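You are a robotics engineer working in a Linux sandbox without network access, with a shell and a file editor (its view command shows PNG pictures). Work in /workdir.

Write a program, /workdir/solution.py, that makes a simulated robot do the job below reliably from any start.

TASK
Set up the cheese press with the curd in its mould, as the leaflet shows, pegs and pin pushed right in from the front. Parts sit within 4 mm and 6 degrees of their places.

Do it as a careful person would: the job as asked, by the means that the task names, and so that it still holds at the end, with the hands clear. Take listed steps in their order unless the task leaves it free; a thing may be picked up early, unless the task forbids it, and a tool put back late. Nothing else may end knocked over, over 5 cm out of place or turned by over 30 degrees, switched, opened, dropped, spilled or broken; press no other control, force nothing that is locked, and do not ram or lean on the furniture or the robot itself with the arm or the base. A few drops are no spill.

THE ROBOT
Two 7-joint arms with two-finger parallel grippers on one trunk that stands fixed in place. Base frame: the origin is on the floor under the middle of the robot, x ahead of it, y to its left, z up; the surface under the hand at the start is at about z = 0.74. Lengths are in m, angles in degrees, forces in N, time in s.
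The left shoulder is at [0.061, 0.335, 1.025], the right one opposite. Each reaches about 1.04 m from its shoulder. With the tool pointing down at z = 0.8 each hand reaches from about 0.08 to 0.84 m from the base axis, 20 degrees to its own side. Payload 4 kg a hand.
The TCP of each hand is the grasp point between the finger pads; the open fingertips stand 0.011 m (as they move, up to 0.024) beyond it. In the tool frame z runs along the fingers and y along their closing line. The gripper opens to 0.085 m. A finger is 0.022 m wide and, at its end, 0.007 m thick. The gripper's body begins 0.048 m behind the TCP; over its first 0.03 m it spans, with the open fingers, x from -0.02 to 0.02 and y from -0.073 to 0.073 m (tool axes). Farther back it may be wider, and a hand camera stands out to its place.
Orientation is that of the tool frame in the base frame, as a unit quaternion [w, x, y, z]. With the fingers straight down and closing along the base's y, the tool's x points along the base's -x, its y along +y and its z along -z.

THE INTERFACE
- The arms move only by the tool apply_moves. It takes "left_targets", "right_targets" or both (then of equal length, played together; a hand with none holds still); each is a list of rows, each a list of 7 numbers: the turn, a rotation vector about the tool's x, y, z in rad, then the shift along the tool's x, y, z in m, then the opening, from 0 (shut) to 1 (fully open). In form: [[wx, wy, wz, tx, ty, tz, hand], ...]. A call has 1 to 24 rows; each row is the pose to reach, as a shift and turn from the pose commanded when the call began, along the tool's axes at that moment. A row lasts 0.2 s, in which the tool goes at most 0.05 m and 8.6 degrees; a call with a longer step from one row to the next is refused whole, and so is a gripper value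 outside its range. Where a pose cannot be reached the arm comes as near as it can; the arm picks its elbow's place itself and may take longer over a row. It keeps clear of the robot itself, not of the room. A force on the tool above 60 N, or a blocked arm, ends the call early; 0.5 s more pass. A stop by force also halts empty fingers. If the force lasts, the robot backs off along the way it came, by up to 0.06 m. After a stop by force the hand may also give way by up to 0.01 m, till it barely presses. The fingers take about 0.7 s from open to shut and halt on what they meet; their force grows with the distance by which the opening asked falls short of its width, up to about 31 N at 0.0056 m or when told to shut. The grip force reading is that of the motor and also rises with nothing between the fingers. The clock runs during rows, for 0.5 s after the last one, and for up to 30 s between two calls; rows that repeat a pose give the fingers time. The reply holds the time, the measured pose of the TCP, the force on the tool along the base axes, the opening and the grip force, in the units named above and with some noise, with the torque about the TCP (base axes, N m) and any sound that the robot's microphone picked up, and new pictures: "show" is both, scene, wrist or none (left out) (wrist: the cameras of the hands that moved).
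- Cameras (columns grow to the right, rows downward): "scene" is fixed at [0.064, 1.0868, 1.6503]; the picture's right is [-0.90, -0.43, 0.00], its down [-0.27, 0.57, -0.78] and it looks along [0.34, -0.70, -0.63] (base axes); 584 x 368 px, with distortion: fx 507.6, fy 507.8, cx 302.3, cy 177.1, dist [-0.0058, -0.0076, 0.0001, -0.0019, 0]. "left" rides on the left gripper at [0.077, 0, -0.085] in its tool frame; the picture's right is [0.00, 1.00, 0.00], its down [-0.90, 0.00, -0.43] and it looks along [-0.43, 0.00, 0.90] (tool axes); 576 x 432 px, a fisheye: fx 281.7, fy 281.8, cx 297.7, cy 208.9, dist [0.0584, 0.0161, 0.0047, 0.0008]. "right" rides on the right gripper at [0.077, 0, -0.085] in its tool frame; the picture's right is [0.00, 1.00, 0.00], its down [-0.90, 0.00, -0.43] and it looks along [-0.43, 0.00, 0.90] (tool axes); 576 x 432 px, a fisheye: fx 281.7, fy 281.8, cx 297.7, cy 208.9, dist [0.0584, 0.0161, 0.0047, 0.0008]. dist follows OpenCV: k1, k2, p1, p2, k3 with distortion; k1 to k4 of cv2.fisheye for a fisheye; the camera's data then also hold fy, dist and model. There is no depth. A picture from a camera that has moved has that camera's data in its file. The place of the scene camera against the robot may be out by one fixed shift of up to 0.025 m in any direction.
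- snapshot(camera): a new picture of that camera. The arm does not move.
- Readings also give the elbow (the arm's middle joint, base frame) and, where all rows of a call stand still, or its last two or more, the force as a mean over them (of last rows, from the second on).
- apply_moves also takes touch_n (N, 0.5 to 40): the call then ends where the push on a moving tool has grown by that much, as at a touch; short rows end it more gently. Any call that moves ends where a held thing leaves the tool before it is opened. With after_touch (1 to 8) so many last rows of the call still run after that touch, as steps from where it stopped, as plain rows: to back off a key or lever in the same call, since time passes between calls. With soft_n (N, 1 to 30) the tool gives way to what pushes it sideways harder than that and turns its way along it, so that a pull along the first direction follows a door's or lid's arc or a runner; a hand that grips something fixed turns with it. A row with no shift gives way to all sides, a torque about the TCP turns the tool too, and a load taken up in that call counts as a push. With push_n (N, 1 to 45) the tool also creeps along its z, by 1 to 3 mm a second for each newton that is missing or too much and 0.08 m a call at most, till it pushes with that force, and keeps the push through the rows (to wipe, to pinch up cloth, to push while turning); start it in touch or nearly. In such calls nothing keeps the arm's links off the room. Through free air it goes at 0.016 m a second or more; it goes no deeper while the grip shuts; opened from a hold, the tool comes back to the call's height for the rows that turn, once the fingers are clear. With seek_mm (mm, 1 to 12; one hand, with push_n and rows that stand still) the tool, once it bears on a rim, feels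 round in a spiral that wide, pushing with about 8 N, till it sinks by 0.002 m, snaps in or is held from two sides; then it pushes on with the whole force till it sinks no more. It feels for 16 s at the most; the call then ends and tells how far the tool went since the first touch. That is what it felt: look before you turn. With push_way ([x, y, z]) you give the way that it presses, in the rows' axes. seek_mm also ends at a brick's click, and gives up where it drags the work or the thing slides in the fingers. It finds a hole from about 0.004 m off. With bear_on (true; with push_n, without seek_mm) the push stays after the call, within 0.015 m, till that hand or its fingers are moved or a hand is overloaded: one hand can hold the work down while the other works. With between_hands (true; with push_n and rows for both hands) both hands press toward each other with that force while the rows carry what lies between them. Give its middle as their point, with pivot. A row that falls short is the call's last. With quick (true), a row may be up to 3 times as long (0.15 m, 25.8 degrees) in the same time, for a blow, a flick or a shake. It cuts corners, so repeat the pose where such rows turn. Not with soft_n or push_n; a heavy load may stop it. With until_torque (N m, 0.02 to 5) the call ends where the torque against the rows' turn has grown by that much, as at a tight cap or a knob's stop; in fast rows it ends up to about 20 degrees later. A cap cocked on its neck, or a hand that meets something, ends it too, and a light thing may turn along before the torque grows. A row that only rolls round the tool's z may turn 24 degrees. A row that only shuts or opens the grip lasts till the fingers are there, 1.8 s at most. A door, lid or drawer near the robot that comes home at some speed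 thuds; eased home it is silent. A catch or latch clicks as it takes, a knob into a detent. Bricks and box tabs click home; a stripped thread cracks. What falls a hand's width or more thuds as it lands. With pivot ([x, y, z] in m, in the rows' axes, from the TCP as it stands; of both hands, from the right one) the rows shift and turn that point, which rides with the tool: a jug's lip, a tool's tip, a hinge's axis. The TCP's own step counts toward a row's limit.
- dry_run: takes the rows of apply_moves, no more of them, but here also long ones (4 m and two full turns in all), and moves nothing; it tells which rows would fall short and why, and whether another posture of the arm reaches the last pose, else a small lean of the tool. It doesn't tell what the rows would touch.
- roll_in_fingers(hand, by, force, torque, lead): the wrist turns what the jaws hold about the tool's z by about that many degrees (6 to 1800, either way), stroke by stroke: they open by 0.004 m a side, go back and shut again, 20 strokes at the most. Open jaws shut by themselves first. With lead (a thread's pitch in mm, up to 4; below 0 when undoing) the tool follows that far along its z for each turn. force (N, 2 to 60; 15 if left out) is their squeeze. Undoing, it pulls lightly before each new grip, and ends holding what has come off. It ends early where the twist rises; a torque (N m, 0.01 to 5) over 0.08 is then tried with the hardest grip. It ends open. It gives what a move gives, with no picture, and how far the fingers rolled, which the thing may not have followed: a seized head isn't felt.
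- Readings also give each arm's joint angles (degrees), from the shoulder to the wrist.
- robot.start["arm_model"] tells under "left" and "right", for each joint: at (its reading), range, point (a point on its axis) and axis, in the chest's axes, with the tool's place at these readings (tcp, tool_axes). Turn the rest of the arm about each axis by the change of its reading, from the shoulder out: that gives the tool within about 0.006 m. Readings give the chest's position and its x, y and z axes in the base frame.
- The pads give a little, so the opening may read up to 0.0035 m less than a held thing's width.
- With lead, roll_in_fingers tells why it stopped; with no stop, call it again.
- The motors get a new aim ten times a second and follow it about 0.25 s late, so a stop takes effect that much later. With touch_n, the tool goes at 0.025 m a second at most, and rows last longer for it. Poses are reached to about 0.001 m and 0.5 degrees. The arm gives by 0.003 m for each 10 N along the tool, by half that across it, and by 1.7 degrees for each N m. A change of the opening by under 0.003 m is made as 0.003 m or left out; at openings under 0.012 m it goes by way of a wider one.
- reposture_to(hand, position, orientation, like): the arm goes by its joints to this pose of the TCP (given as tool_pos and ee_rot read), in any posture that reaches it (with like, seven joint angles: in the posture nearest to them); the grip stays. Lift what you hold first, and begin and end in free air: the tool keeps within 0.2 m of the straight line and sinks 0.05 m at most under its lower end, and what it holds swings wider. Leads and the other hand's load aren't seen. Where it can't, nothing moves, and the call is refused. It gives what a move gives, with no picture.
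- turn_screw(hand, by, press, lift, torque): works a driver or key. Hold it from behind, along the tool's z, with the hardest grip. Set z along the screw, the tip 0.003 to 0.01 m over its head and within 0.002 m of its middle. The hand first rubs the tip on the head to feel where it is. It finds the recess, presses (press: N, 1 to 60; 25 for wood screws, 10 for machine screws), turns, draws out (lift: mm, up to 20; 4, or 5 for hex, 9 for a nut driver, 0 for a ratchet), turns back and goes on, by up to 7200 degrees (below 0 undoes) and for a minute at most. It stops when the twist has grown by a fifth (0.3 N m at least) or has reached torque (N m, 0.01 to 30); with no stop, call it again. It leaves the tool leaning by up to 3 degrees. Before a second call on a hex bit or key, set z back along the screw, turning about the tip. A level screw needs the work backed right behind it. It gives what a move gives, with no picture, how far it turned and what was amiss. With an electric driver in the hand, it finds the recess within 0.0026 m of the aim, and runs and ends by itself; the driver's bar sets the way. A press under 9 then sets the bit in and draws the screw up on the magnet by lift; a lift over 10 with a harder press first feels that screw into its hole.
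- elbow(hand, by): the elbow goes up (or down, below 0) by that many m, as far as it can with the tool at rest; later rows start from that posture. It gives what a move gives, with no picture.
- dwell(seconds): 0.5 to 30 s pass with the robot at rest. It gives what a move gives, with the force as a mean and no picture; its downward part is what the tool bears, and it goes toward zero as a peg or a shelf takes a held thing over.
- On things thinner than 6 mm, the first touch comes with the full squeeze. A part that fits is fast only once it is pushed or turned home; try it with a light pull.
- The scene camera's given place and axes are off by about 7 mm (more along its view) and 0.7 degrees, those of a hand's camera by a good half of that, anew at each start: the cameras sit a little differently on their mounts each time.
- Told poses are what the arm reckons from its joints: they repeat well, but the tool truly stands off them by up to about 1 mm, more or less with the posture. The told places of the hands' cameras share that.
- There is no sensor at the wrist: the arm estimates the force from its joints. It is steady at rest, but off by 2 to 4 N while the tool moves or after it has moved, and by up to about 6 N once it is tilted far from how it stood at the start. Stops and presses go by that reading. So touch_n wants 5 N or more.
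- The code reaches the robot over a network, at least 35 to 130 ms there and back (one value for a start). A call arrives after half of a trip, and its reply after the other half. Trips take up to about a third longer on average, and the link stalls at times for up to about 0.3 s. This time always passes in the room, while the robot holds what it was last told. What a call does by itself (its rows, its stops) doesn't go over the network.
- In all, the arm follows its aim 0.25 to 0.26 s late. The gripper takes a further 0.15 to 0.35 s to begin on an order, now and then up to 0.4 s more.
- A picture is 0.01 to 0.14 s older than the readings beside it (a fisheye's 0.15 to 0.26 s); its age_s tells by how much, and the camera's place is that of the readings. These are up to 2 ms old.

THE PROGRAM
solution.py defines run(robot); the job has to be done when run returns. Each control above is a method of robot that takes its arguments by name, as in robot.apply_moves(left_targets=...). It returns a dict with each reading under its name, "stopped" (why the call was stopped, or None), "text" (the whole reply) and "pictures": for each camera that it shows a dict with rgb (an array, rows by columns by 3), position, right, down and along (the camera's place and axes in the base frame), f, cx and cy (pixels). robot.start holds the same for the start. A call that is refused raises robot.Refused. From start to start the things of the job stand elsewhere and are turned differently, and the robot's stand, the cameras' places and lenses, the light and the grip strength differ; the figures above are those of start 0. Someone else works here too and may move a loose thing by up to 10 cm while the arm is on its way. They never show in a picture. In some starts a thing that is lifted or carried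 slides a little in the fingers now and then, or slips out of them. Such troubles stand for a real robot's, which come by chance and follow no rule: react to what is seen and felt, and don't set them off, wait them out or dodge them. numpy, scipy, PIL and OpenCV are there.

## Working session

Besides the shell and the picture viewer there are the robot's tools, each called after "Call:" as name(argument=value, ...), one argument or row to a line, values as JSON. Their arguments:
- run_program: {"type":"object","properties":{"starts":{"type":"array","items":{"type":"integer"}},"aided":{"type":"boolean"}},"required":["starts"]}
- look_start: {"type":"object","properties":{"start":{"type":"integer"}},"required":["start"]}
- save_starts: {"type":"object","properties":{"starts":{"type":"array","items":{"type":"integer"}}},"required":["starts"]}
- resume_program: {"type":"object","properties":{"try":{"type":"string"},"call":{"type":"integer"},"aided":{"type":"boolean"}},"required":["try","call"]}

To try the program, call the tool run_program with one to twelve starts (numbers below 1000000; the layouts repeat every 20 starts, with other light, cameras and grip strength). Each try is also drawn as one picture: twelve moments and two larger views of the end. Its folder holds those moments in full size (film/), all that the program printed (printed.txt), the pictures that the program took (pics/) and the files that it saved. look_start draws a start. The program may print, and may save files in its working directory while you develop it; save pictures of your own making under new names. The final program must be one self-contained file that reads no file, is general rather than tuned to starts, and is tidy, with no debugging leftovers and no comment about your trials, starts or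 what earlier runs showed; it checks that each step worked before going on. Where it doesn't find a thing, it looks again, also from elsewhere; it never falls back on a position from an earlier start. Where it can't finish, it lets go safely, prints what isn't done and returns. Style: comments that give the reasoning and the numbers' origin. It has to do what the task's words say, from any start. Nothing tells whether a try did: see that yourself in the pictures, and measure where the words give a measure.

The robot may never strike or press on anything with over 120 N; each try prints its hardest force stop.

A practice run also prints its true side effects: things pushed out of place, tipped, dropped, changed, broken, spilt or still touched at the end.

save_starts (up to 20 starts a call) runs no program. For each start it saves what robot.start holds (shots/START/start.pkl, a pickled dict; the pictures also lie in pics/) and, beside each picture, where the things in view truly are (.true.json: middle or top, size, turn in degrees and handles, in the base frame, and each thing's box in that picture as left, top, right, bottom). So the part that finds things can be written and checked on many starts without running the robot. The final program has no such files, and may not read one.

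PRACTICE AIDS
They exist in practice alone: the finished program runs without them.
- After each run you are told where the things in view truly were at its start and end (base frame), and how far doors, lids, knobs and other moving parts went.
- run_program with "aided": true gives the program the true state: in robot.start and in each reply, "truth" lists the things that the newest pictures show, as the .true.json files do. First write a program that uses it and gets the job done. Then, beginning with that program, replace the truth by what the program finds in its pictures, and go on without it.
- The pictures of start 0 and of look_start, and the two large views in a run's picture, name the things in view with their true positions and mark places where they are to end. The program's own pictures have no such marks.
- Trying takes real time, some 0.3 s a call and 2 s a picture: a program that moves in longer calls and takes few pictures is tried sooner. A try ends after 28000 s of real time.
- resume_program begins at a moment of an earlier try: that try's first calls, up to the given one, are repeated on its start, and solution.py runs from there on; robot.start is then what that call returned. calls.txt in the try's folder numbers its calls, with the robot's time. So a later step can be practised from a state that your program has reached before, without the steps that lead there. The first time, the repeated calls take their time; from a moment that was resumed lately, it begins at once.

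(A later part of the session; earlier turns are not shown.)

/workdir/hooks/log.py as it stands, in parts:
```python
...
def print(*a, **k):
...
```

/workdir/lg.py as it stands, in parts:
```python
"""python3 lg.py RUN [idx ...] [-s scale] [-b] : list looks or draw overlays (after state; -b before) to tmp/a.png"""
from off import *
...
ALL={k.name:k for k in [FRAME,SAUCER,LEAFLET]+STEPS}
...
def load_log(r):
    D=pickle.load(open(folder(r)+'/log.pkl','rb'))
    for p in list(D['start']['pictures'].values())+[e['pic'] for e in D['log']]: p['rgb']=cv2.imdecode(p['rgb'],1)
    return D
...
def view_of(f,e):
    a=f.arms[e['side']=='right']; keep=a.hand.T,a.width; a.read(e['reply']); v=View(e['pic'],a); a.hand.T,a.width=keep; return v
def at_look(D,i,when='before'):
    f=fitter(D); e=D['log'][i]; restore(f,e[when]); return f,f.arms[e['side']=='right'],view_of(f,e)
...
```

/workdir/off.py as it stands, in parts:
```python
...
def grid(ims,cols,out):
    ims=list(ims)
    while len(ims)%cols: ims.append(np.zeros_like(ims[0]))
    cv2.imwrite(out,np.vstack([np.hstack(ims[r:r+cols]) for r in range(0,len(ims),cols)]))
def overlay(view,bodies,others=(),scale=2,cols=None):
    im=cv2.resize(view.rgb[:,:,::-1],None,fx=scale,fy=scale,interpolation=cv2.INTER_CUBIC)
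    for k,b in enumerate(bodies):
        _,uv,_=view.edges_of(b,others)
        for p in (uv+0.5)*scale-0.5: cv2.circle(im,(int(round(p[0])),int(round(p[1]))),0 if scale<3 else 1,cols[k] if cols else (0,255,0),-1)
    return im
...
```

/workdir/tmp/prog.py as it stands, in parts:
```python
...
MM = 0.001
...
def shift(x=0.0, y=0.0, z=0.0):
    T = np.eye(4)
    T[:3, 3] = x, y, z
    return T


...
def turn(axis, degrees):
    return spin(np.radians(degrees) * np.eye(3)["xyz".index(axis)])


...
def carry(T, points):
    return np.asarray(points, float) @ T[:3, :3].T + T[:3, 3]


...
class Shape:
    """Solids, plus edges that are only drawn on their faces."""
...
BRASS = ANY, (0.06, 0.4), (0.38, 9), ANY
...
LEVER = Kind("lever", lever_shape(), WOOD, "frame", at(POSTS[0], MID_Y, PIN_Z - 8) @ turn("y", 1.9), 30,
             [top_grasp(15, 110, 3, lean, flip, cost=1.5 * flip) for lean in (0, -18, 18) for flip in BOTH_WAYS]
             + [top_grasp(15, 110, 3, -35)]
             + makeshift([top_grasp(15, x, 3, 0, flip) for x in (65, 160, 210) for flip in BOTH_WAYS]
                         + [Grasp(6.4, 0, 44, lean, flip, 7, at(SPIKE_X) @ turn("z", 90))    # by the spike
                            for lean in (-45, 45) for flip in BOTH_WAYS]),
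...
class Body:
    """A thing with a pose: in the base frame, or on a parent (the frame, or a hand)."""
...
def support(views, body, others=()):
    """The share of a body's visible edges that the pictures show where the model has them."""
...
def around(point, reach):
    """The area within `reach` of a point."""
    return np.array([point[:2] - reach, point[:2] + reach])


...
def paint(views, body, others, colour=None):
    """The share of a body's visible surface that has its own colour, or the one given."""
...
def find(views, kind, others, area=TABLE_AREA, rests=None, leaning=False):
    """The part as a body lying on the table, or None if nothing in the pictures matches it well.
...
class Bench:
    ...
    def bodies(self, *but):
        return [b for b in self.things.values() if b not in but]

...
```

Call:
run_program(
  starts=[82,87,92,93,95,96],
)

```text
start 82: the program ran to its end; ended at 1213 s after 671 calls; force stops 0; side effects: none; picture: runs/051_start82/film.png
truly, at the start (base frame, m): cheese press frame middle [0.551, -0.073, 0.858], turned -91.0 degrees; whey cup middle [0.363, 0.037, 0.755], turned 2.0 degrees; drip pan middle [0.441, 0.299, 0.748], turned -92.0 degrees; cheese mould middle [0.702, 0.383, 0.765], turned -135.0 degrees; mould liner middle [0.768, 0.042, 0.769], turned 14.0 degrees; curd round middle [0.623, 0.22, 0.757], turned -108.0 degrees; mould follower middle [0.648, -0.302, 0.757], turned 62.0 degrees; guide bar middle [0.442, -0.422, 0.748], turned -99.0 degrees; locking peg middle [0.558, -0.327, 0.747], turned -127.0 degrees; locking peg middle [0.646, -0.385, 0.747], turned -123.0 degrees; plunger middle [0.56, -0.435, 0.781], turned -71.0 degrees; press lever middle [0.361, -0.177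, 0.772], turned -86.0 degrees; pivot pin middle [0.53, -0.492, 0.747], turned -112.0 degrees; large press weight middle [0.633, -0.571, 0.748], turned -149.0 degrees; small press weight middle [0.36, -0.413, 0.747], turned 44.0 degrees; curd saucer middle [0.52, 0.155, 0.744], turned -90.0 degrees
truly, at the end (base frame, m): cheese press frame middle [0.551, -0.073, 0.858], turned -91.0 degrees; whey cup middle [0.493, -0.017, 0.775], turned 1.0 degrees; drip pan middle [0.569, -0.018, 0.802], turned -91.0 degrees; cheese mould middle [0.586, -0.017, 0.823], turned 179.0 degrees; mould liner middle [0.586, -0.017, 0.831], turned 99.0 degrees; mould follower middle [0.584, -0.018, 0.857], turned 31.0 degrees; guide bar middle [0.585, -0.018, 0.908], turned -91.0 degrees; locking peg middle [0.575, -0.094, 0.92], turned -90.0 degrees; locking peg middle [0.577, 0.057, 0.92], turned 89.0 degrees; plunger middle [0.584, -0.018, 0.91], turned 11.0 degrees; press lever middle [0.331, -0.18, 0.761], turned -82.0 degrees; pivot pin middle [0.53, -0.492, 0.747], turned -112.0 degrees; large press weight middle [0.633, -0.571, 0.748], turned -149.0 degrees; small press weight middle [0.36, -0.413, 0.747], turned 44.0 degrees; curd saucer middle [0.52, 0.155, 0.744], turned -90.0 degrees
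DROP[722.1  28.8 998.3] the liner slipped. found[713.1 -32.8 772.2]tilt86 the fingers didn't get round the liner. the fingers didn't get round the liner. DROP[ 619.6 -364.1 1010.4] the left peg slipped. found[ 709.7 -389.3  747. ]tilt0 the left hand can't hold the press down. DROP[ 541.4 -326.5  981.2] the plunger slipped. found[ 472.9 -253.1  763.4]tilt102 DROP[ 426.5 -119.8  928.1] the lever slipped. found[ 374.2 -171.5  743.6]tilt100 no hand can get at the lever. no hand can get at the lever. no hand can get at the lever. no hand can get at the lever. no hand can get at the lever. 
[end call 671 1332s]

start 87: the program ran to its end; ended at 1326 s after 721 calls; force stops 0; side effects: none; picture: runs/051_start87/film.png
truly, at the start (base frame, m): cheese press frame middle [0.437, 0.044, 0.858], turned -87.0 degrees; whey cup middle [0.695, 0.423, 0.755], turned -78.0 degrees; drip pan middle [0.345, 0.349, 0.748], turned 11.0 degrees; cheese mould middle [0.363, 0.495, 0.765], turned -51.0 degrees; mould liner middle [0.618, 0.122, 0.769], turned -53.0 degrees; curd round middle [0.484, 0.357, 0.761], turned -77.0 degrees; mould follower middle [0.599, -0.174, 0.757], turned 49.0 degrees; guide bar middle [0.521, -0.456, 0.748], turned 8.0 degrees; locking peg middle [0.423, -0.185, 0.747], turned -90.0 degrees; locking peg middle [0.458, -0.229, 0.747], turned -106.0 degrees; plunger middle [0.462, -0.307, 0.781], turned -64.0 degrees; press lever middle [0.258, -0.03, 0.772], turned 90.0 degrees; pivot pin middle [0.496, -0.173, 0.747], turned -117.0 degrees; large press weight middle [0.316, -0.282, 0.748], turned 34.0 degrees; small press weight middle [0.358, -0.188, 0.747], turned 148.0 degrees; curd saucer middle [0.484, 0.357, 0.744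], turned -77.0 degrees
truly, at the end (base frame, m): cheese press frame middle [0.437, 0.044, 0.858], turned -87.0 degrees; whey cup middle [0.374, 0.095, 0.775], turned -148.0 degrees; drip pan middle [0.453, 0.1, 0.802], turned -87.0 degrees; cheese mould middle [0.468, 0.101, 0.823], turned -166.0 degrees; mould liner middle [0.468, 0.102, 0.831], turned -50.0 degrees; mould follower middle [0.469, 0.101, 0.857], turned 23.0 degrees; guide bar middle [0.468, 0.1, 0.908], turned 93.0 degrees; locking peg middle [0.463, 0.025, 0.92], turned -172.0 degrees; locking peg middle [0.454, 0.175, 0.92], turned -87.0 degrees; plunger middle [0.468, 0.1, 0.91], turned -13.0 degrees; press lever middle [0.471, 0.036, 0.937], turned -87.0 degrees; pivot pin middle [0.458, 0.175, 0.963], turned -87.0 degrees; large press weight middle [0.478, -0.097, 0.974], turned 56.0 degrees; small press weight middle [0.478, -0.096, 0.989], turned 70.0 degrees; curd saucer middle [0.484, 0.357, 0.744], turned -77.0 degrees
DROP[387.1 -70.7 884.4] the right peg slipped. found[ 380.3 -250.5  747.1]tilt0 DROP[ 373.5  110.6 1024.3] the lever slipped. found[272.9  48.7 781. ]tilt8 DROP[ 487.4 -170.4 1030.2] the pivot pin slipped. found[ 480.3 -178.3  746.7]tilt0 DROP[ 316.1 -282.5  953.2] the large weight slipped. found[ 317.8 -280.3  748.1]tilt0 in-NOT:7.2 in-NOT:19.3 DROP[ 355.7 -187.1 1012.6] the small weight slipped. found[ 357.1 -187.   746.8]tilt0 The press is set up. 
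[end call 721 1475s]

start 92: the program ran to its end; ended at 1109 s after 625 calls; force stops 0; side effects: none; picture: runs/051_start92/film.png
truly, at the start (base frame, m): cheese press frame middle [0.447, 0.005, 0.858], turned -90.0 degrees; whey cup middle [0.307, 0.186, 0.755], turned -2.0 degrees; drip pan middle [0.35, 0.475, 0.748], turned 92.0 degrees; cheese mould middle [0.499, 0.418, 0.765], turned 2.0 degrees; mould liner middle [0.704, 0.27, 0.769], turned 95.0 degrees; curd round middle [0.409, 0.282, 0.761], turned -93.0 degrees; mould follower middle [0.617, -0.088, 0.757], turned -135.0 degrees; guide bar middle [0.325, -0.306, 0.748], turned -109.0 degrees; locking peg middle [0.52, -0.245, 0.747], turned -73.0 degrees; locking peg middle [0.421, -0.289, 0.747], turned -94.0 degrees; plunger middle [0.493, -0.31, 0.781], turned -68.0 degrees; press lever middle [0.286, -0.023, 0.772], turned -90.0 degrees; pivot pin middle [0.429, -0.372, 0.747], turned -88.0 degrees; large press weight middle [0.634, -0.219, 0.748], turned -160.0 degrees; small press weight middle [0.515, -0.369, 0.747], turned -98.0 degrees; curd saucer middle [0.409, 0.282, 0.744], turned -93.0 degrees
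truly, at the end (base frame, m): cheese press frame middle [0.448, 0.005, 0.858], turned -90.0 degrees; whey cup middle [0.388, 0.061, 0.775], turned 7.0 degrees; drip pan middle [0.466, 0.06, 0.802], turned -90.0 degrees; cheese mould middle [0.482, 0.06, 0.823], turned -119.0 degrees; mould liner middle [0.483, 0.06, 0.831], turned 94.0 degrees; mould follower middle [0.483, 0.061, 0.857], turned -135.0 degrees; guide bar middle [0.481, 0.061, 0.908], turned 90.0 degrees; locking peg middle [0.472, 0.135, 0.92], turned -90.0 degrees; locking peg middle [0.472, -0.015, 0.92], turned -90.0 degrees; plunger middle [0.481, 0.06, 0.91], turned -137.0 degrees; press lever middle [0.307, -0.016, 0.761], turned -85.0 degrees; pivot pin middle [0.429, -0.372, 0.747], turned -88.0 degrees; large press weight middle [0.634, -0.219, 0.748], turned -160.0 degrees; small press weight middle [0.515, -0.369, 0.747], turned -98.0 degrees; curd saucer middle [0.411, 0.283, 0.744], turned -93.0 degrees
DROP[307.9 186.5 916.5] the whey cup slipped. found[312.9 191.4 755.4]tilt0 the drip pan slipped. found[346.7 478.3 748. ]tilt0 DROP[ 407.9  282.3 1014. ] the curd slipped. found[420.4 289.1 760.6]tilt0 DROP[616.9 -87.4 971.4] the follower slipped. found[615.3 -89.  756.9]tilt0 DROP[ 559.3   52.1 1039.2] the left peg slipped. found[697.1  58.5 747. ]tilt0 DROP[ 498.4 -293.5 1020.4] the plunger slipped. found[ 383.8 -324.5  751.9]tilt84 DROP[335.2   9.8 938.7] the lever slipped. found[264.8 -19.7 747. ]tilt106 no hand can get at the lever. no hand can get at the lever. no hand can get at the lever. no hand can get at the lever. no hand can get at the lever. 
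[end call 625 1137s]

start 93: the program ran to its end; ended at 903 s after 497 calls; force stops 0; side effects: kaas lever is still touched; picture: runs/051_start93/film.png
truly, at the start (base frame, m): cheese press frame middle [0.518, -0.05, 0.858], turned 175.0 degrees; whey cup middle [0.262, 0.204, 0.755], turned -172.0 degrees; drip pan middle [0.327, 0.352, 0.748], turned 57.0 degrees; cheese mould middle [0.632, 0.315, 0.765], turned -90.0 degrees; mould liner middle [0.526, 0.188, 0.769], turned -151.0 degrees; curd round middle [0.368, 0.155, 0.761], turned -60.0 degrees; mould follower middle [0.434, -0.553, 0.757], turned -29.0 degrees; guide bar middle [0.355, -0.412, 0.748], turned -92.0 degrees; locking peg middle [0.516, -0.328, 0.747], turned -64.0 degrees; locking peg middle [0.426, -0.312, 0.747], turned -64.0 degrees; plunger middle [0.528, -0.443, 0.781], turned -62.0 degrees; press lever middle [0.26, -0.184, 0.772], turned -97.0 degrees; pivot pin middle [0.446, -0.447, 0.747], turned -68.0 degrees; large press weight middle [0.393, -0.239, 0.748], turned 151.0 degrees; small press weight middle [0.512, -0.609, 0.747], turned -74.0 degrees; leaflet middle [0.743, -0.465, 0.873], turned -91.0 degrees
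truly, at the end (base frame, m): cheese press frame middle [0.508, -0.099, 0.858], turned 177.0 degrees; whey cup middle [0.568, -0.042, 0.775], turned -97.0 degrees; drip pan middle [0.562, -0.119, 0.802], turned 177.0 degrees; cheese mould middle [0.562, -0.131, 0.823], turned 131.0 degrees; mould liner middle [0.562, -0.13, 0.831], turned -169.0 degrees; mould follower middle [0.563, -0.13, 0.857], turned -33.0 degrees; guide bar middle [0.561, -0.135, 0.908], turned 177.0 degrees; locking peg middle [0.637, -0.131, 0.92], turned 159.0 degrees; locking peg middle [0.487, -0.122, 0.92], turned 176.0 degrees; plunger middle [0.562, -0.136, 0.911], turned -30.0 degrees; press lever middle [0.571, 0.061, 0.844], turned 79.0 degrees; pivot pin middle [0.446, -0.447, 0.747], turned -68.0 degrees; small press weight middle [0.512, -0.609, 0.747], turned -74.0 degrees; curd saucer middle [0.368, 0.155, 0.744], turned -60.0 degrees
DROP[ 553.9 -216.8 1037.7] the left peg slipped. found[ 518.3 -357.7  747.1]tilt0 DROP[ 448.1 -105.1  994.6] the lever slipped. found[ 420.5 -118.7  768.5]tilt92 the lever has shifted in the fingers. the lever has shifted in the fingers. the lever has shifted in the fingers. the lever has shifted in the fingers. the lever has shifted in the fingers. 
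[end call 497 975s]

start 95: the program ran to its end; ended at 1352 s after 725 calls; force stops 0; side effects: none; picture: runs/051_start95/film.png
truly, at the start (base frame, m): cheese press frame middle [0.439, 0.007, 0.858], turned -89.0 degrees; whey cup middle [0.316, 0.254, 0.755], turned -35.0 degrees; drip pan middle [0.306, 0.496, 0.748], turned -155.0 degrees; cheese mould middle [0.542, 0.372, 0.765], turned -1.0 degrees; mould liner middle [0.74, 0.102, 0.769], turned -45.0 degrees; curd round middle [0.445, 0.5, 0.757], turned 157.0 degrees; mould follower middle [0.525, -0.215, 0.757], turned 37.0 degrees; guide bar middle [0.295, -0.391, 0.748], turned 113.0 degrees; locking peg middle [0.423, -0.203, 0.747], turned -83.0 degrees; locking peg middle [0.42, -0.249, 0.747], turned -95.0 degrees; plunger middle [0.545, -0.353, 0.781], turned -66.0 degrees; press lever middle [0.264, 0.021, 0.772], turned -96.0 degrees; pivot pin middle [0.431, -0.348, 0.747], turned -106.0 degrees; large press weight middle [0.338, -0.222, 0.748], turned 105.0 degrees; small press weight middle [0.607, -0.234, 0.747], turned 25.0 degrees; curd saucer middle [0.42, 0.255, 0.744], turned -90.0 degrees
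truly, at the end (base frame, m): cheese press frame middle [0.439, 0.007, 0.858], turned -89.0 degrees; whey cup middle [0.38, 0.059, 0.775], turned 121.0 degrees; drip pan middle [0.456, 0.063, 0.802], turned -89.0 degrees; cheese mould middle [0.471, 0.063, 0.823], turned -105.0 degrees; guide bar middle [0.471, 0.062, 0.908], turned 91.0 degrees; locking peg middle [0.461, 0.137, 0.92], turned 90.0 degrees; press lever middle [0.242, 0.017, 0.756], turned -92.0 degrees; pivot pin middle [0.431, -0.348, 0.747], turned -106.0 degrees; large press weight middle [0.338, -0.222, 0.748], turned 105.0 degrees; small press weight middle [0.607, -0.234, 0.747], turned 25.0 degrees; curd saucer middle [0.42, 0.255, 0.744], turned -90.0 degrees
DROP[359.9 115.5 917. ] the whey cup slipped. found[290.1 227.6 755.3]tilt180 UNWINDr[ 82. -17.  95.]>[-21.   5.  13.] DROP[577.3  78.8 974.2] the liner slipped. found[747.6 365.4 771.9]tilt86 DROP[ 377.8 -183.7  939.1] the guide bar slipped. found[ 385.4 -252.5  760.4]tilt10 the guide bar slipped. found[ 376.4 -248.3  760.1]tilt9 DROP[385.   -6.4 963. ] the left peg slipped. found[357.  -63.9 766. ]tilt0 DROP[420.7  30.6 993.5] the lever slipped. found[285.8  14.8 754.9]tilt90 UNWINDr[ 81. -14. 100.]>[-20.   5.  14.] the fingers closed to 0 mm on the lever. the fingers closed to 0 mm on the lever. the fingers closed to 0 mm on the lever. the fingers closed to 0 mm on the lever. the fingers closed to 0 mm on the lever. 
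[end call 725 1331s]

start 96: the program ran to its end; ended at 1449 s after 767 calls; force stops 0; side effects: kaas lever is still touched; picture: runs/051_start96/film.png
truly, at the start (base frame, m): cheese press frame middle [0.605, 0.058, 0.858], turned 11.0 degrees; whey cup middle [0.35, 0.121, 0.755], turned 44.0 degrees; drip pan middle [0.382, 0.401, 0.748], turned -16.0 degrees; cheese mould middle [0.602, 0.47, 0.765], turned -63.0 degrees; mould liner middle [0.632, 0.323, 0.769], turned -7.0 degrees; curd round middle [0.551, 0.37, 0.757], turned 1.0 degrees; mould follower middle [0.46, -0.16, 0.757], turned 100.0 degrees; guide bar middle [0.506, -0.47, 0.748], turned -62.0 degrees; locking peg middle [0.568, -0.138, 0.747], turned -69.0 degrees; locking peg middle [0.473, -0.3, 0.747], turned -108.0 degrees; plunger middle [0.61, -0.291, 0.781], turned -81.0 degrees; press lever middle [0.353, -0.099, 0.772], turned -77.0 degrees; pivot pin middle [0.395, -0.367, 0.747], turned -83.0 degrees; large press weight middle [0.385, -0.302, 0.748], turned 145.0 degrees; small press weight middle [0.639, -0.454, 0.747], turned -55.0 degrees; curd saucer middle [0.47, 0.255, 0.744], turned -90.0 degrees
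truly, at the end (base frame, m): cheese press frame middle [0.606, 0.057, 0.858], turned 12.0 degrees; whey cup middle [0.563, -0.012, 0.775], turned 123.0 degrees; drip pan middle [0.548, 0.064, 0.802], turned 12.0 degrees; cheese mould middle [0.546, 0.078, 0.823], turned -97.0 degrees; mould liner middle [0.546, 0.076, 0.831], turned -8.0 degrees; mould follower middle [0.546, 0.077, 0.857], turned 97.0 degrees; guide bar middle [0.546, 0.079, 0.908], turned -168.0 degrees; locking peg middle [0.474, 0.054, 0.92], turned 11.0 degrees; locking peg middle [0.621, 0.085, 0.919], turned 12.0 degrees; plunger middle [0.546, 0.078, 0.91], turned -174.0 degrees; press lever middle [0.612, 0.091, 1.023], turned 12.0 degrees; pivot pin middle [0.384, -0.309, 0.763], turned -77.0 degrees; large press weight middle [0.385, -0.302, 0.748], turned 145.0 degrees; small press weight middle [0.639, -0.454, 0.747], turned -55.0 degrees; curd saucer middle [0.47, 0.255, 0.744], turned -90.0 degrees
DROP[ 444.5   63.2 1041.4] the whey cup slipped. found[386.2 127.4 755.7]tilt0 DROP[593.4 214.6 970.5] the liner slipped. found[633.8 362.3 769.2]tilt0 DROP[550.3 369.4 889. ] the curd slipped. found[553.4 369.4 756.6]tilt0 DROP[ 535.4 -130.5  831.4] the left peg slipped. found[ 569.5 -137.9  746.9]tilt0 UNWINDl[ 81. -11. 103.]>[-22.   5.  12.] DROP[345.  -63.6 929.1] the lever slipped. found[353.7 -98.9 772.1]tilt0 DROP[ 364.8 -230.5  810.2] the pivot pin slipped. found[ 376.4 -314.   783.9]tilt115 the right hand can't get at the pivot pin. the pivot pin is no longer where it was. found[ 386.6 -308.5  766.9]tilt15 in-NOT:6.2 in-NOT:10.0 in-NOT:10.0 in-NOT:12.6 in-NOT:11.6 the lever doesn't go in. in-NOT:3.8 in-NOT:11.6 in-NOT:4.3 in-NOT:8.3 in-NOT:3.4 the lever doesn't go in. 
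[end call 767 1545s]
```

```bash
cd /workdir && export OMP_NUM_THREADS=1 OPENBLAS_NUM_THREADS=1 PYTHONPATH=$PYTHONPATH:/workdir:/workdir/tmp; for s in 82 87 92 93 95 96; do echo "== $s"; grep -A30 '^\[lever' runs/051_start$s/story.txt | tr '\n' ' ' | cut -c1-1100; echo; done
```

```text
== 82
[lever c642 L144] r0 DROP[ 426.5 -119.8  928.1] Trying again: the right arm was stopped on its way: the held thing left the tool. L147hold(0 0.5 0 0.1 0 -0.2)0.05 Trying again: the lever has slipped out of the fingers. SEARCH@L148 found[ 374.2 -171.5  743.6]tilt100 Trying again: no hand can get at the lever. Trying again: no hand can get at the lever. Trying again: no hand can get at the lever. Trying again: no hand can get at the lever. Trying again: no hand can get at the lever.  [end call 671 1332s] 

== 87
[lever c404 L98] l0 DROP[ 373.5  110.6 1024.3] Trying again: the left arm was stopped on its way: the held thing left the tool. L101hold(0.1 0 0 0 0 0)0.10 Trying again: the lever has slipped out of the fingers. SEARCH@L102 found[272.9  48.7 781. ]tilt8 r0 in:1.3 seen(-1.0 0 -0.1 0 0 0.2)0.73/0.45  [pivot pin c461 L113] r11 DROP[ 487.4 -170.4 1030.2] Trying again: the right arm was stopped on its way: the held thing left the tool. L116hold(0 0 0 0 0 0.1)0.04 Trying again: the pivot pin has slipped out of the fingers. SEARCH@L117 found[ 480.3 -178.3  746.7]tilt0 r8 in:0.0 seen(-0.5 0 -0.1 0 0 0.1)0.57/0.53 l1 L129hold(0 0 0 -0.1 0 -0.2)0.45 hold[ 45.4 -48.6]21deg F[ 4.9 -4.  47.1] push:-0.2 frame(-0.2 0 0.2 0 0 0) seen(-1.8 0.4 -0.3 0 0.1 -0.1)0.63/0.61  [large weight c584 L137] r1 DROP[ 316.1 -282.5  953.2] Trying again: the right arm was stopped on its way: the held thing left the tool. L140hold(0 0 0 -0.1 0 0)0.06 Trying again: the large weight has slipped out of the fingers.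 SEARCH@L141 found[ 317.8 -280.3  748.1]tilt0 r1 in-NOT:7.2 L154hold(0.1 -0.1 -0.1 -0.1 -0.2 0)0.44 in-NOT:1

== 92
[lever c593 L148] r0 DROP[335.2   9.8 938.7] Trying again: the right arm was stopped on its way: the held thing left the tool. L151hold(0 -1.0 0.2 -0.4 0.1 0.4)0.28 Trying again: the lever has slipped out of the fingers. SEARCH@L152 found[264.8 -19.7 747. ]tilt106 Trying again: no hand can get at the lever. Trying again: no hand can get at the lever. Trying again: no hand can get at the lever. Trying again: no hand can get at the lever. Trying again: no hand can get at the lever.  [end call 625 1137s] 

== 93
[lever c440 L103] r4 DROP[ 448.1 -105.1  994.6] Trying again: the right arm was stopped on its way: the held thing left the tool. L106hold(0.1 -0.4 0 0.1 0 0.2)0.11 Trying again: the lever has slipped out of the fingers. SEARCH@L107 found[ 420.5 -118.7  768.5]tilt92 r16 L113hold(-0.3 0.1 0.6 0.1 0 0.1)0.18 Trying again: the lever has shifted in the fingers. L114hold(-0.2 0.1 0.6 0.1 0 0)0.18 L115hold(-1.6 0.5 2.5 0.5 0 0.3)0.06 Trying again: the lever has shifted in the fingers. L116hold(-1.5 0.5 2.2 0.5 0 0.3)0.04 L117hold(-1.6 0.5 2.4 0.5 0 0.3)0.05 Trying again: the lever has shifted in the fingers. L118hold(-1.5 0.5 2.2 0.5 0 0.3)0.04 L119hold(-1.6 0.5 2.2 0.5 0 0.3)0.04 Trying again: the lever has shifted in the fingers. L120hold(-1.4 0.5 2.1 0.5 0 0.3)0.04 L121hold(-1.3 0.5 2.2 0.5 0 0.3)0.04 Trying again: the lever has shifted in the fingers.  [end call 497 975s] 

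== 95
[lever c631 L158] r0 DROP[420.7  30.6 993.5] Trying again: the right arm was stopped on its way: the held thing left the tool. L161hold(0 -0.2 0 0 0 0.1)0.11 Trying again: the lever has slipped out of the fingers. SEARCH@L162 found[285.8  14.8 754.9]tilt90 l15 UNWINDr[ 81. -14. 100.]>[-20.   5.  14.] Trying again: the fingers closed to 0 mm on the lever. l15 Trying again: the fingers closed to 0 mm on the lever. l15 Trying again: the fingers closed to 0 mm on the lever. l15 Trying again: the fingers closed to 0 mm on the lever. l15 Trying again: the fingers closed to 0 mm on the lever.  [end call 725 1331s] 

== 96
[lever c548 L129] r4 UNWINDl[ 81. -11. 103.]>[-22.   5.  12.] DROP[345.  -63.6 929.1] Trying again: the right arm was stopped on its way: the held thing left the tool. L132hold(0 0.2 0.2 -0.1 0.1 -0.1)0.13 Trying again: the lever has slipped out of the fingers. SEARCH@L133 found[353.7 -98.9 772.1]tilt0 l0 in:2.9 seen(0.5 0.1 0 0 0.1 -0.2)0.74/0.48  [pivot pin c609 L144] r11 DROP[ 364.8 -230.5  810.2] Trying again: the right arm was stopped on its way: the held thing left the tool. L147hold(0 0 0 0 0 0)0.02 Trying again: the pivot pin has slipped out of the fingers. SEARCH@L148 found[ 376.4 -314.   783.9]tilt115 r20 Trying again: the right hand can't get at the pivot pin. l1 Trying again: the pivot pin is no longer where it was. SEARCH@L154 found[ 386.6 -308.5  766.9]tilt15 l0 in-NOT:6.2 L165SLID(0 0.4 -4.3 0 0 -0.2)0.56 in-NOT:10.0 in-NOT:10.0 L169hold(0 0.3 0 -0.6 0 -0.2)0.41 in-NOT:12.6 L170hold(0 0.3 0 -0.6 0 -0.2)0.39 L171hold(0.1 0.3 0 -0.2 0 -0.2)0.36 in-NOT:11.6 Trying again: the lever doesn't go in. L172SLID(-0.3 0.5 -1.9 -0.6 0.2 -0.3)0.49 L174SLID(0.3 -0.8 6.5 -0.3 -0.1 0.4
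```

```bash
cd /workdir && export OMP_NUM_THREADS=1 OPENBLAS_NUM_THREADS=1 PYTHONPATH=$PYTHONPATH:/workdir:/workdir/tmp && cat > tmp/t32.py <<'E'
from lg import *
ims=[]
for a in sys.argv[1:]:
    r,i=a.split(':'); D=load_log(r); i=int(i); f,arm,v=at_look(D,i,'after')
    import os
    k=ALL[os.environ.get('K','lever')]
    b=[f.things[k]] if k in f.things else []
    im=overlay(v,b,f.bodies(),1,[(0,255,0)]); cv2.putText(im,a,(4,14),0,0.5,(255,255,0),1); ims.append(im)
grid(ims,3,'tmp/a.png')
E
python3 tmp/t32.py 051_start82:151 051_start87:105 051_start92:155 051_start93:110 051_start93:113 051_start95:165
```

```text
(no output)
```

View /workdir/tmp/a.png

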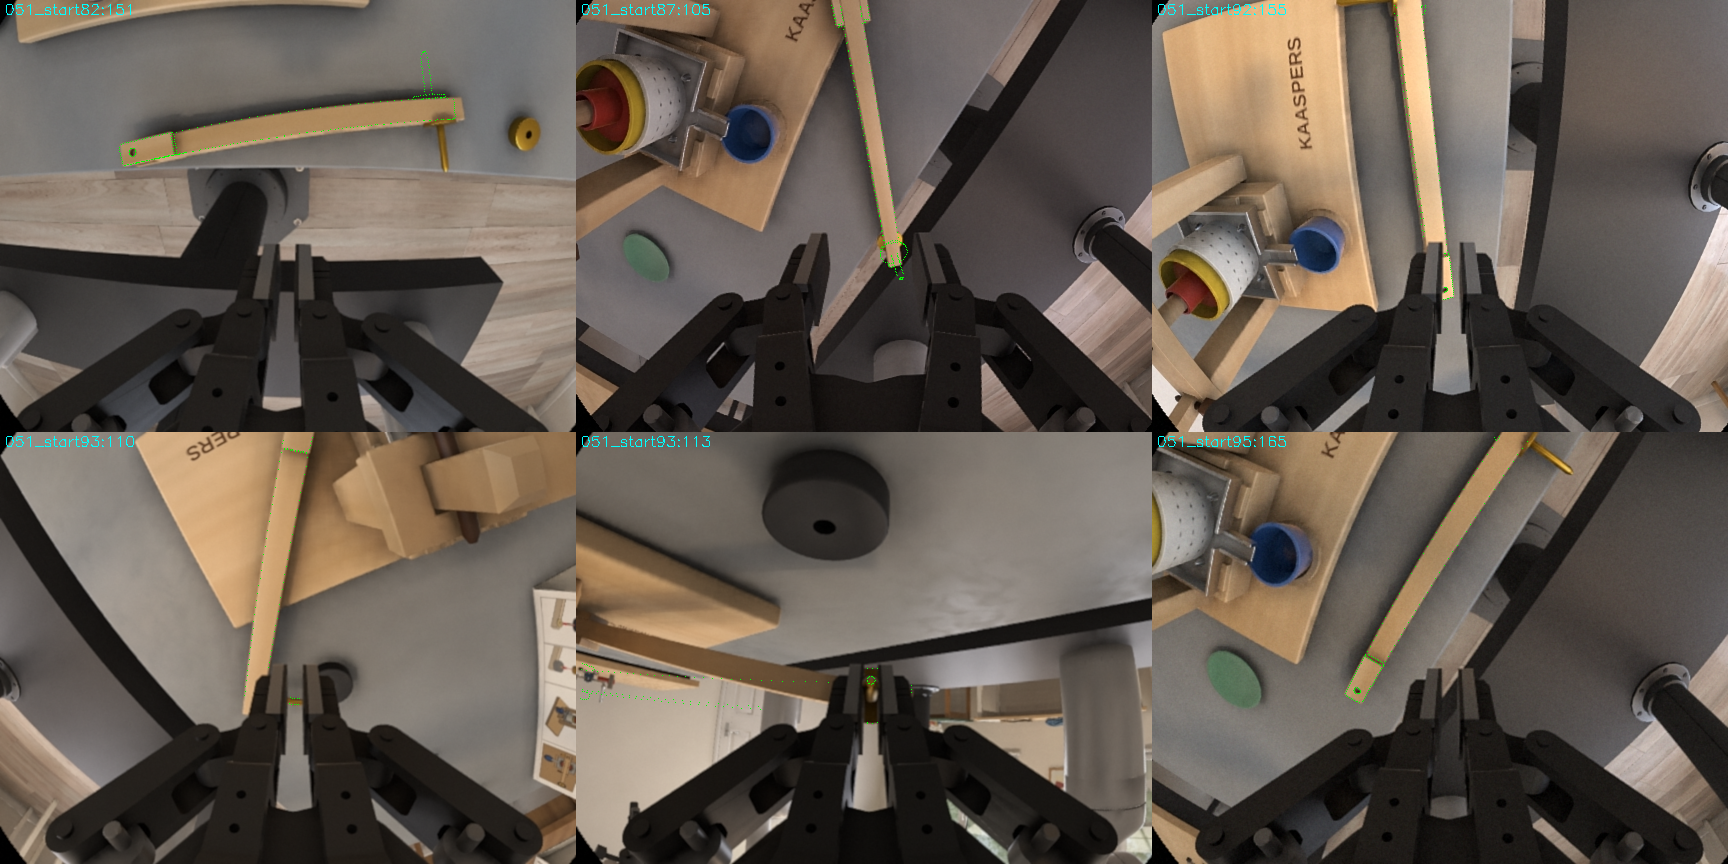

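```bash
cd /workdir && export OMP_NUM_THREADS=1 OPENBLAS_NUM_THREADS=1 PYTHONPATH=$PYTHONPATH:/workdir:/workdir/tmp && cat > tmp/t33.py <<'E'
from lg import *
from scipy.spatial import ConvexHull
pts=np.vstack([LEVER.shape.corners,LEVER.shape.skin]); H=ConvexHull(pts)
for com in ((125,0,10.5),(140,0,11.5)):
  com=np.array(com)*MM; seen=set()
  for simplex,eq in zip(H.simplices,H.equations):
    n=eq[:3]; foot=com-n*(com@n+eq[3]); A=pts[simplex]
    w=np.linalg.lstsq(np.vstack([A.T,np.ones(3)]),np.r_[foot,1],rcond=None)[0]
    if w.min()>-0.03: seen.add((round(np.degrees(np.arctan2(-n[1],-n[2]))),round(np.degrees(np.arcsin(n[0])),1)))
  print(sorted(seen))
brass=Shape(LEVER.shape.solids[1:2])
rests=[turn('x',a) for a in (0,-70,70,-90,90)]+[turn('y',-8.5)@turn('x',180)]
rests=[shift(z=-carry(T,LEVER.shape.corners)[:,2].min())@T for T in rests]
for r,i in (('051_start82',148),('051_start87',102),('051_start92',152),('051_start93',107),('051_start95',162),('051_start96',133),('050_start93',114)):
    D=load_log(r); f,a,v=at_look(D,i+3); f.things.pop(LEVER,None); V=[view_of(f,D['log'][k]) for k in range(i,i+4)]; o=f.bodies()
    for name,views in (('far',V[:2]),('close',V[2:]),('all',V)):
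        out=[]
        for rest in rests:
            b=find(views,LEVER,o,around(np.array([0.35,-0.08]),0.22),[rest],True)
            out.append(f"{np.degrees(np.arctan2(b.T[2,1],b.T[2,2])):4.0f}:{support(views,b,o):.2f}/{paint(views,Body(brass,parent=b),o+[b],BRASS):.2f}" if b else '      --      ')
        print(r[-2:],name[:3],' '.join(out),flush=True)
E
python3 tmp/t33.py
```

```text
[(-180, np.float64(-90.0)), (-90, np.float64(-0.3)), (-71, np.float64(1.3)), (0, np.float64(-0.0)), (0, np.float64(90.0)), (71, np.float64(1.3)), (90, np.float64(-0.3)), (180, np.float64(-8.9))]
[(-180, np.float64(-90.0)), (-90, np.float64(-0.3)), (-86, np.float64(-0.0)), (-71, np.float64(1.3)), (0, np.float64(-0.0)), (0, np.float64(90.0)), (71, np.float64(1.3)), (86, np.float64(0.0)), (90, np.float64(-0.3)), (180, np.float64(-8.9))]
82 far       --        -70:0.54/0.00   70:0.74/0.50 -111:0.66/0.00   69:0.77/0.50       --      
82 clo       --        -70:0.49/0.00   70:0.52/0.38 -101:0.53/0.00   78:0.58/0.62       --      
82 all       --        -70:0.48/0.00   70:0.68/0.46 -109:0.62/0.00   74:0.62/0.51       --      
87 far    4:0.59/0.15       --             --             --             --       -177:0.63/0.51
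87 clo   -6:0.57/0.34       --             --        -90:0.42/0.00   90:0.40/0.00  173:0.79/0.70
87 all   -4:0.58/0.13       --             --             --             --        173:0.73/0.61
92 far       --        -70:0.62/0.66   94:0.58/0.00  -90:0.57/0.70   90:0.53/0.00       --      
92 clo       --        -70:0.86/0.68   70:0.50/0.00  -73:0.77/0.68  106:0.65/0.00       --      
92 all       --        -70:0.64/0.62   70:0.40/0.00  -79:0.60/0.76  100:0.60/0.00       --      
93 far       --        -97:0.72/0.64   99:0.64/0.12  -79:0.59/0.00  101:0.67/0.02       --      
93 clo       --             --         91:0.57/0.00  -84:0.57/0.00   96:0.64/0.00       --      
93 all       --        -91:0.60/0.54   96:0.57/0.03  -81:0.57/0.00   98:0.62/0.06       --      
95 far       --        -70:0.51/0.00   70:0.65/0.50  -90:0.56/0.00   90:0.68/0.54       --      
95 clo       --        -87:0.60/0.00   84:0.67/0.63  -90:0.63/0.00   90:0.69/0.68       --      
95 all       --        -91:0.60/0.00   85:0.73/0.70  -90:0.60/0.00   90:0.68/0.67       --      
96 far    0:0.67/0.75       --             --             --             --       -170:0.67/0.64
96 clo    0:0.82/0.67       --             --        -90:0.41/0.00   90:0.46/0.00 -180:0.77/0.19
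96 all    0:0.66/0.68       --             --             --             --       -179:0.62/0.27
93 far   -7:0.71/0.83       --             --             --             --        171:0.63/0.80
93 clo   -5:0.62/0.77       --         70:0.42/0.08  -90:0.42/0.06   90:0.41/0.02  180:0.49/0.03
93 all   -5:0.71/0.83       --             --             --             --        180:0.45/0.06
```

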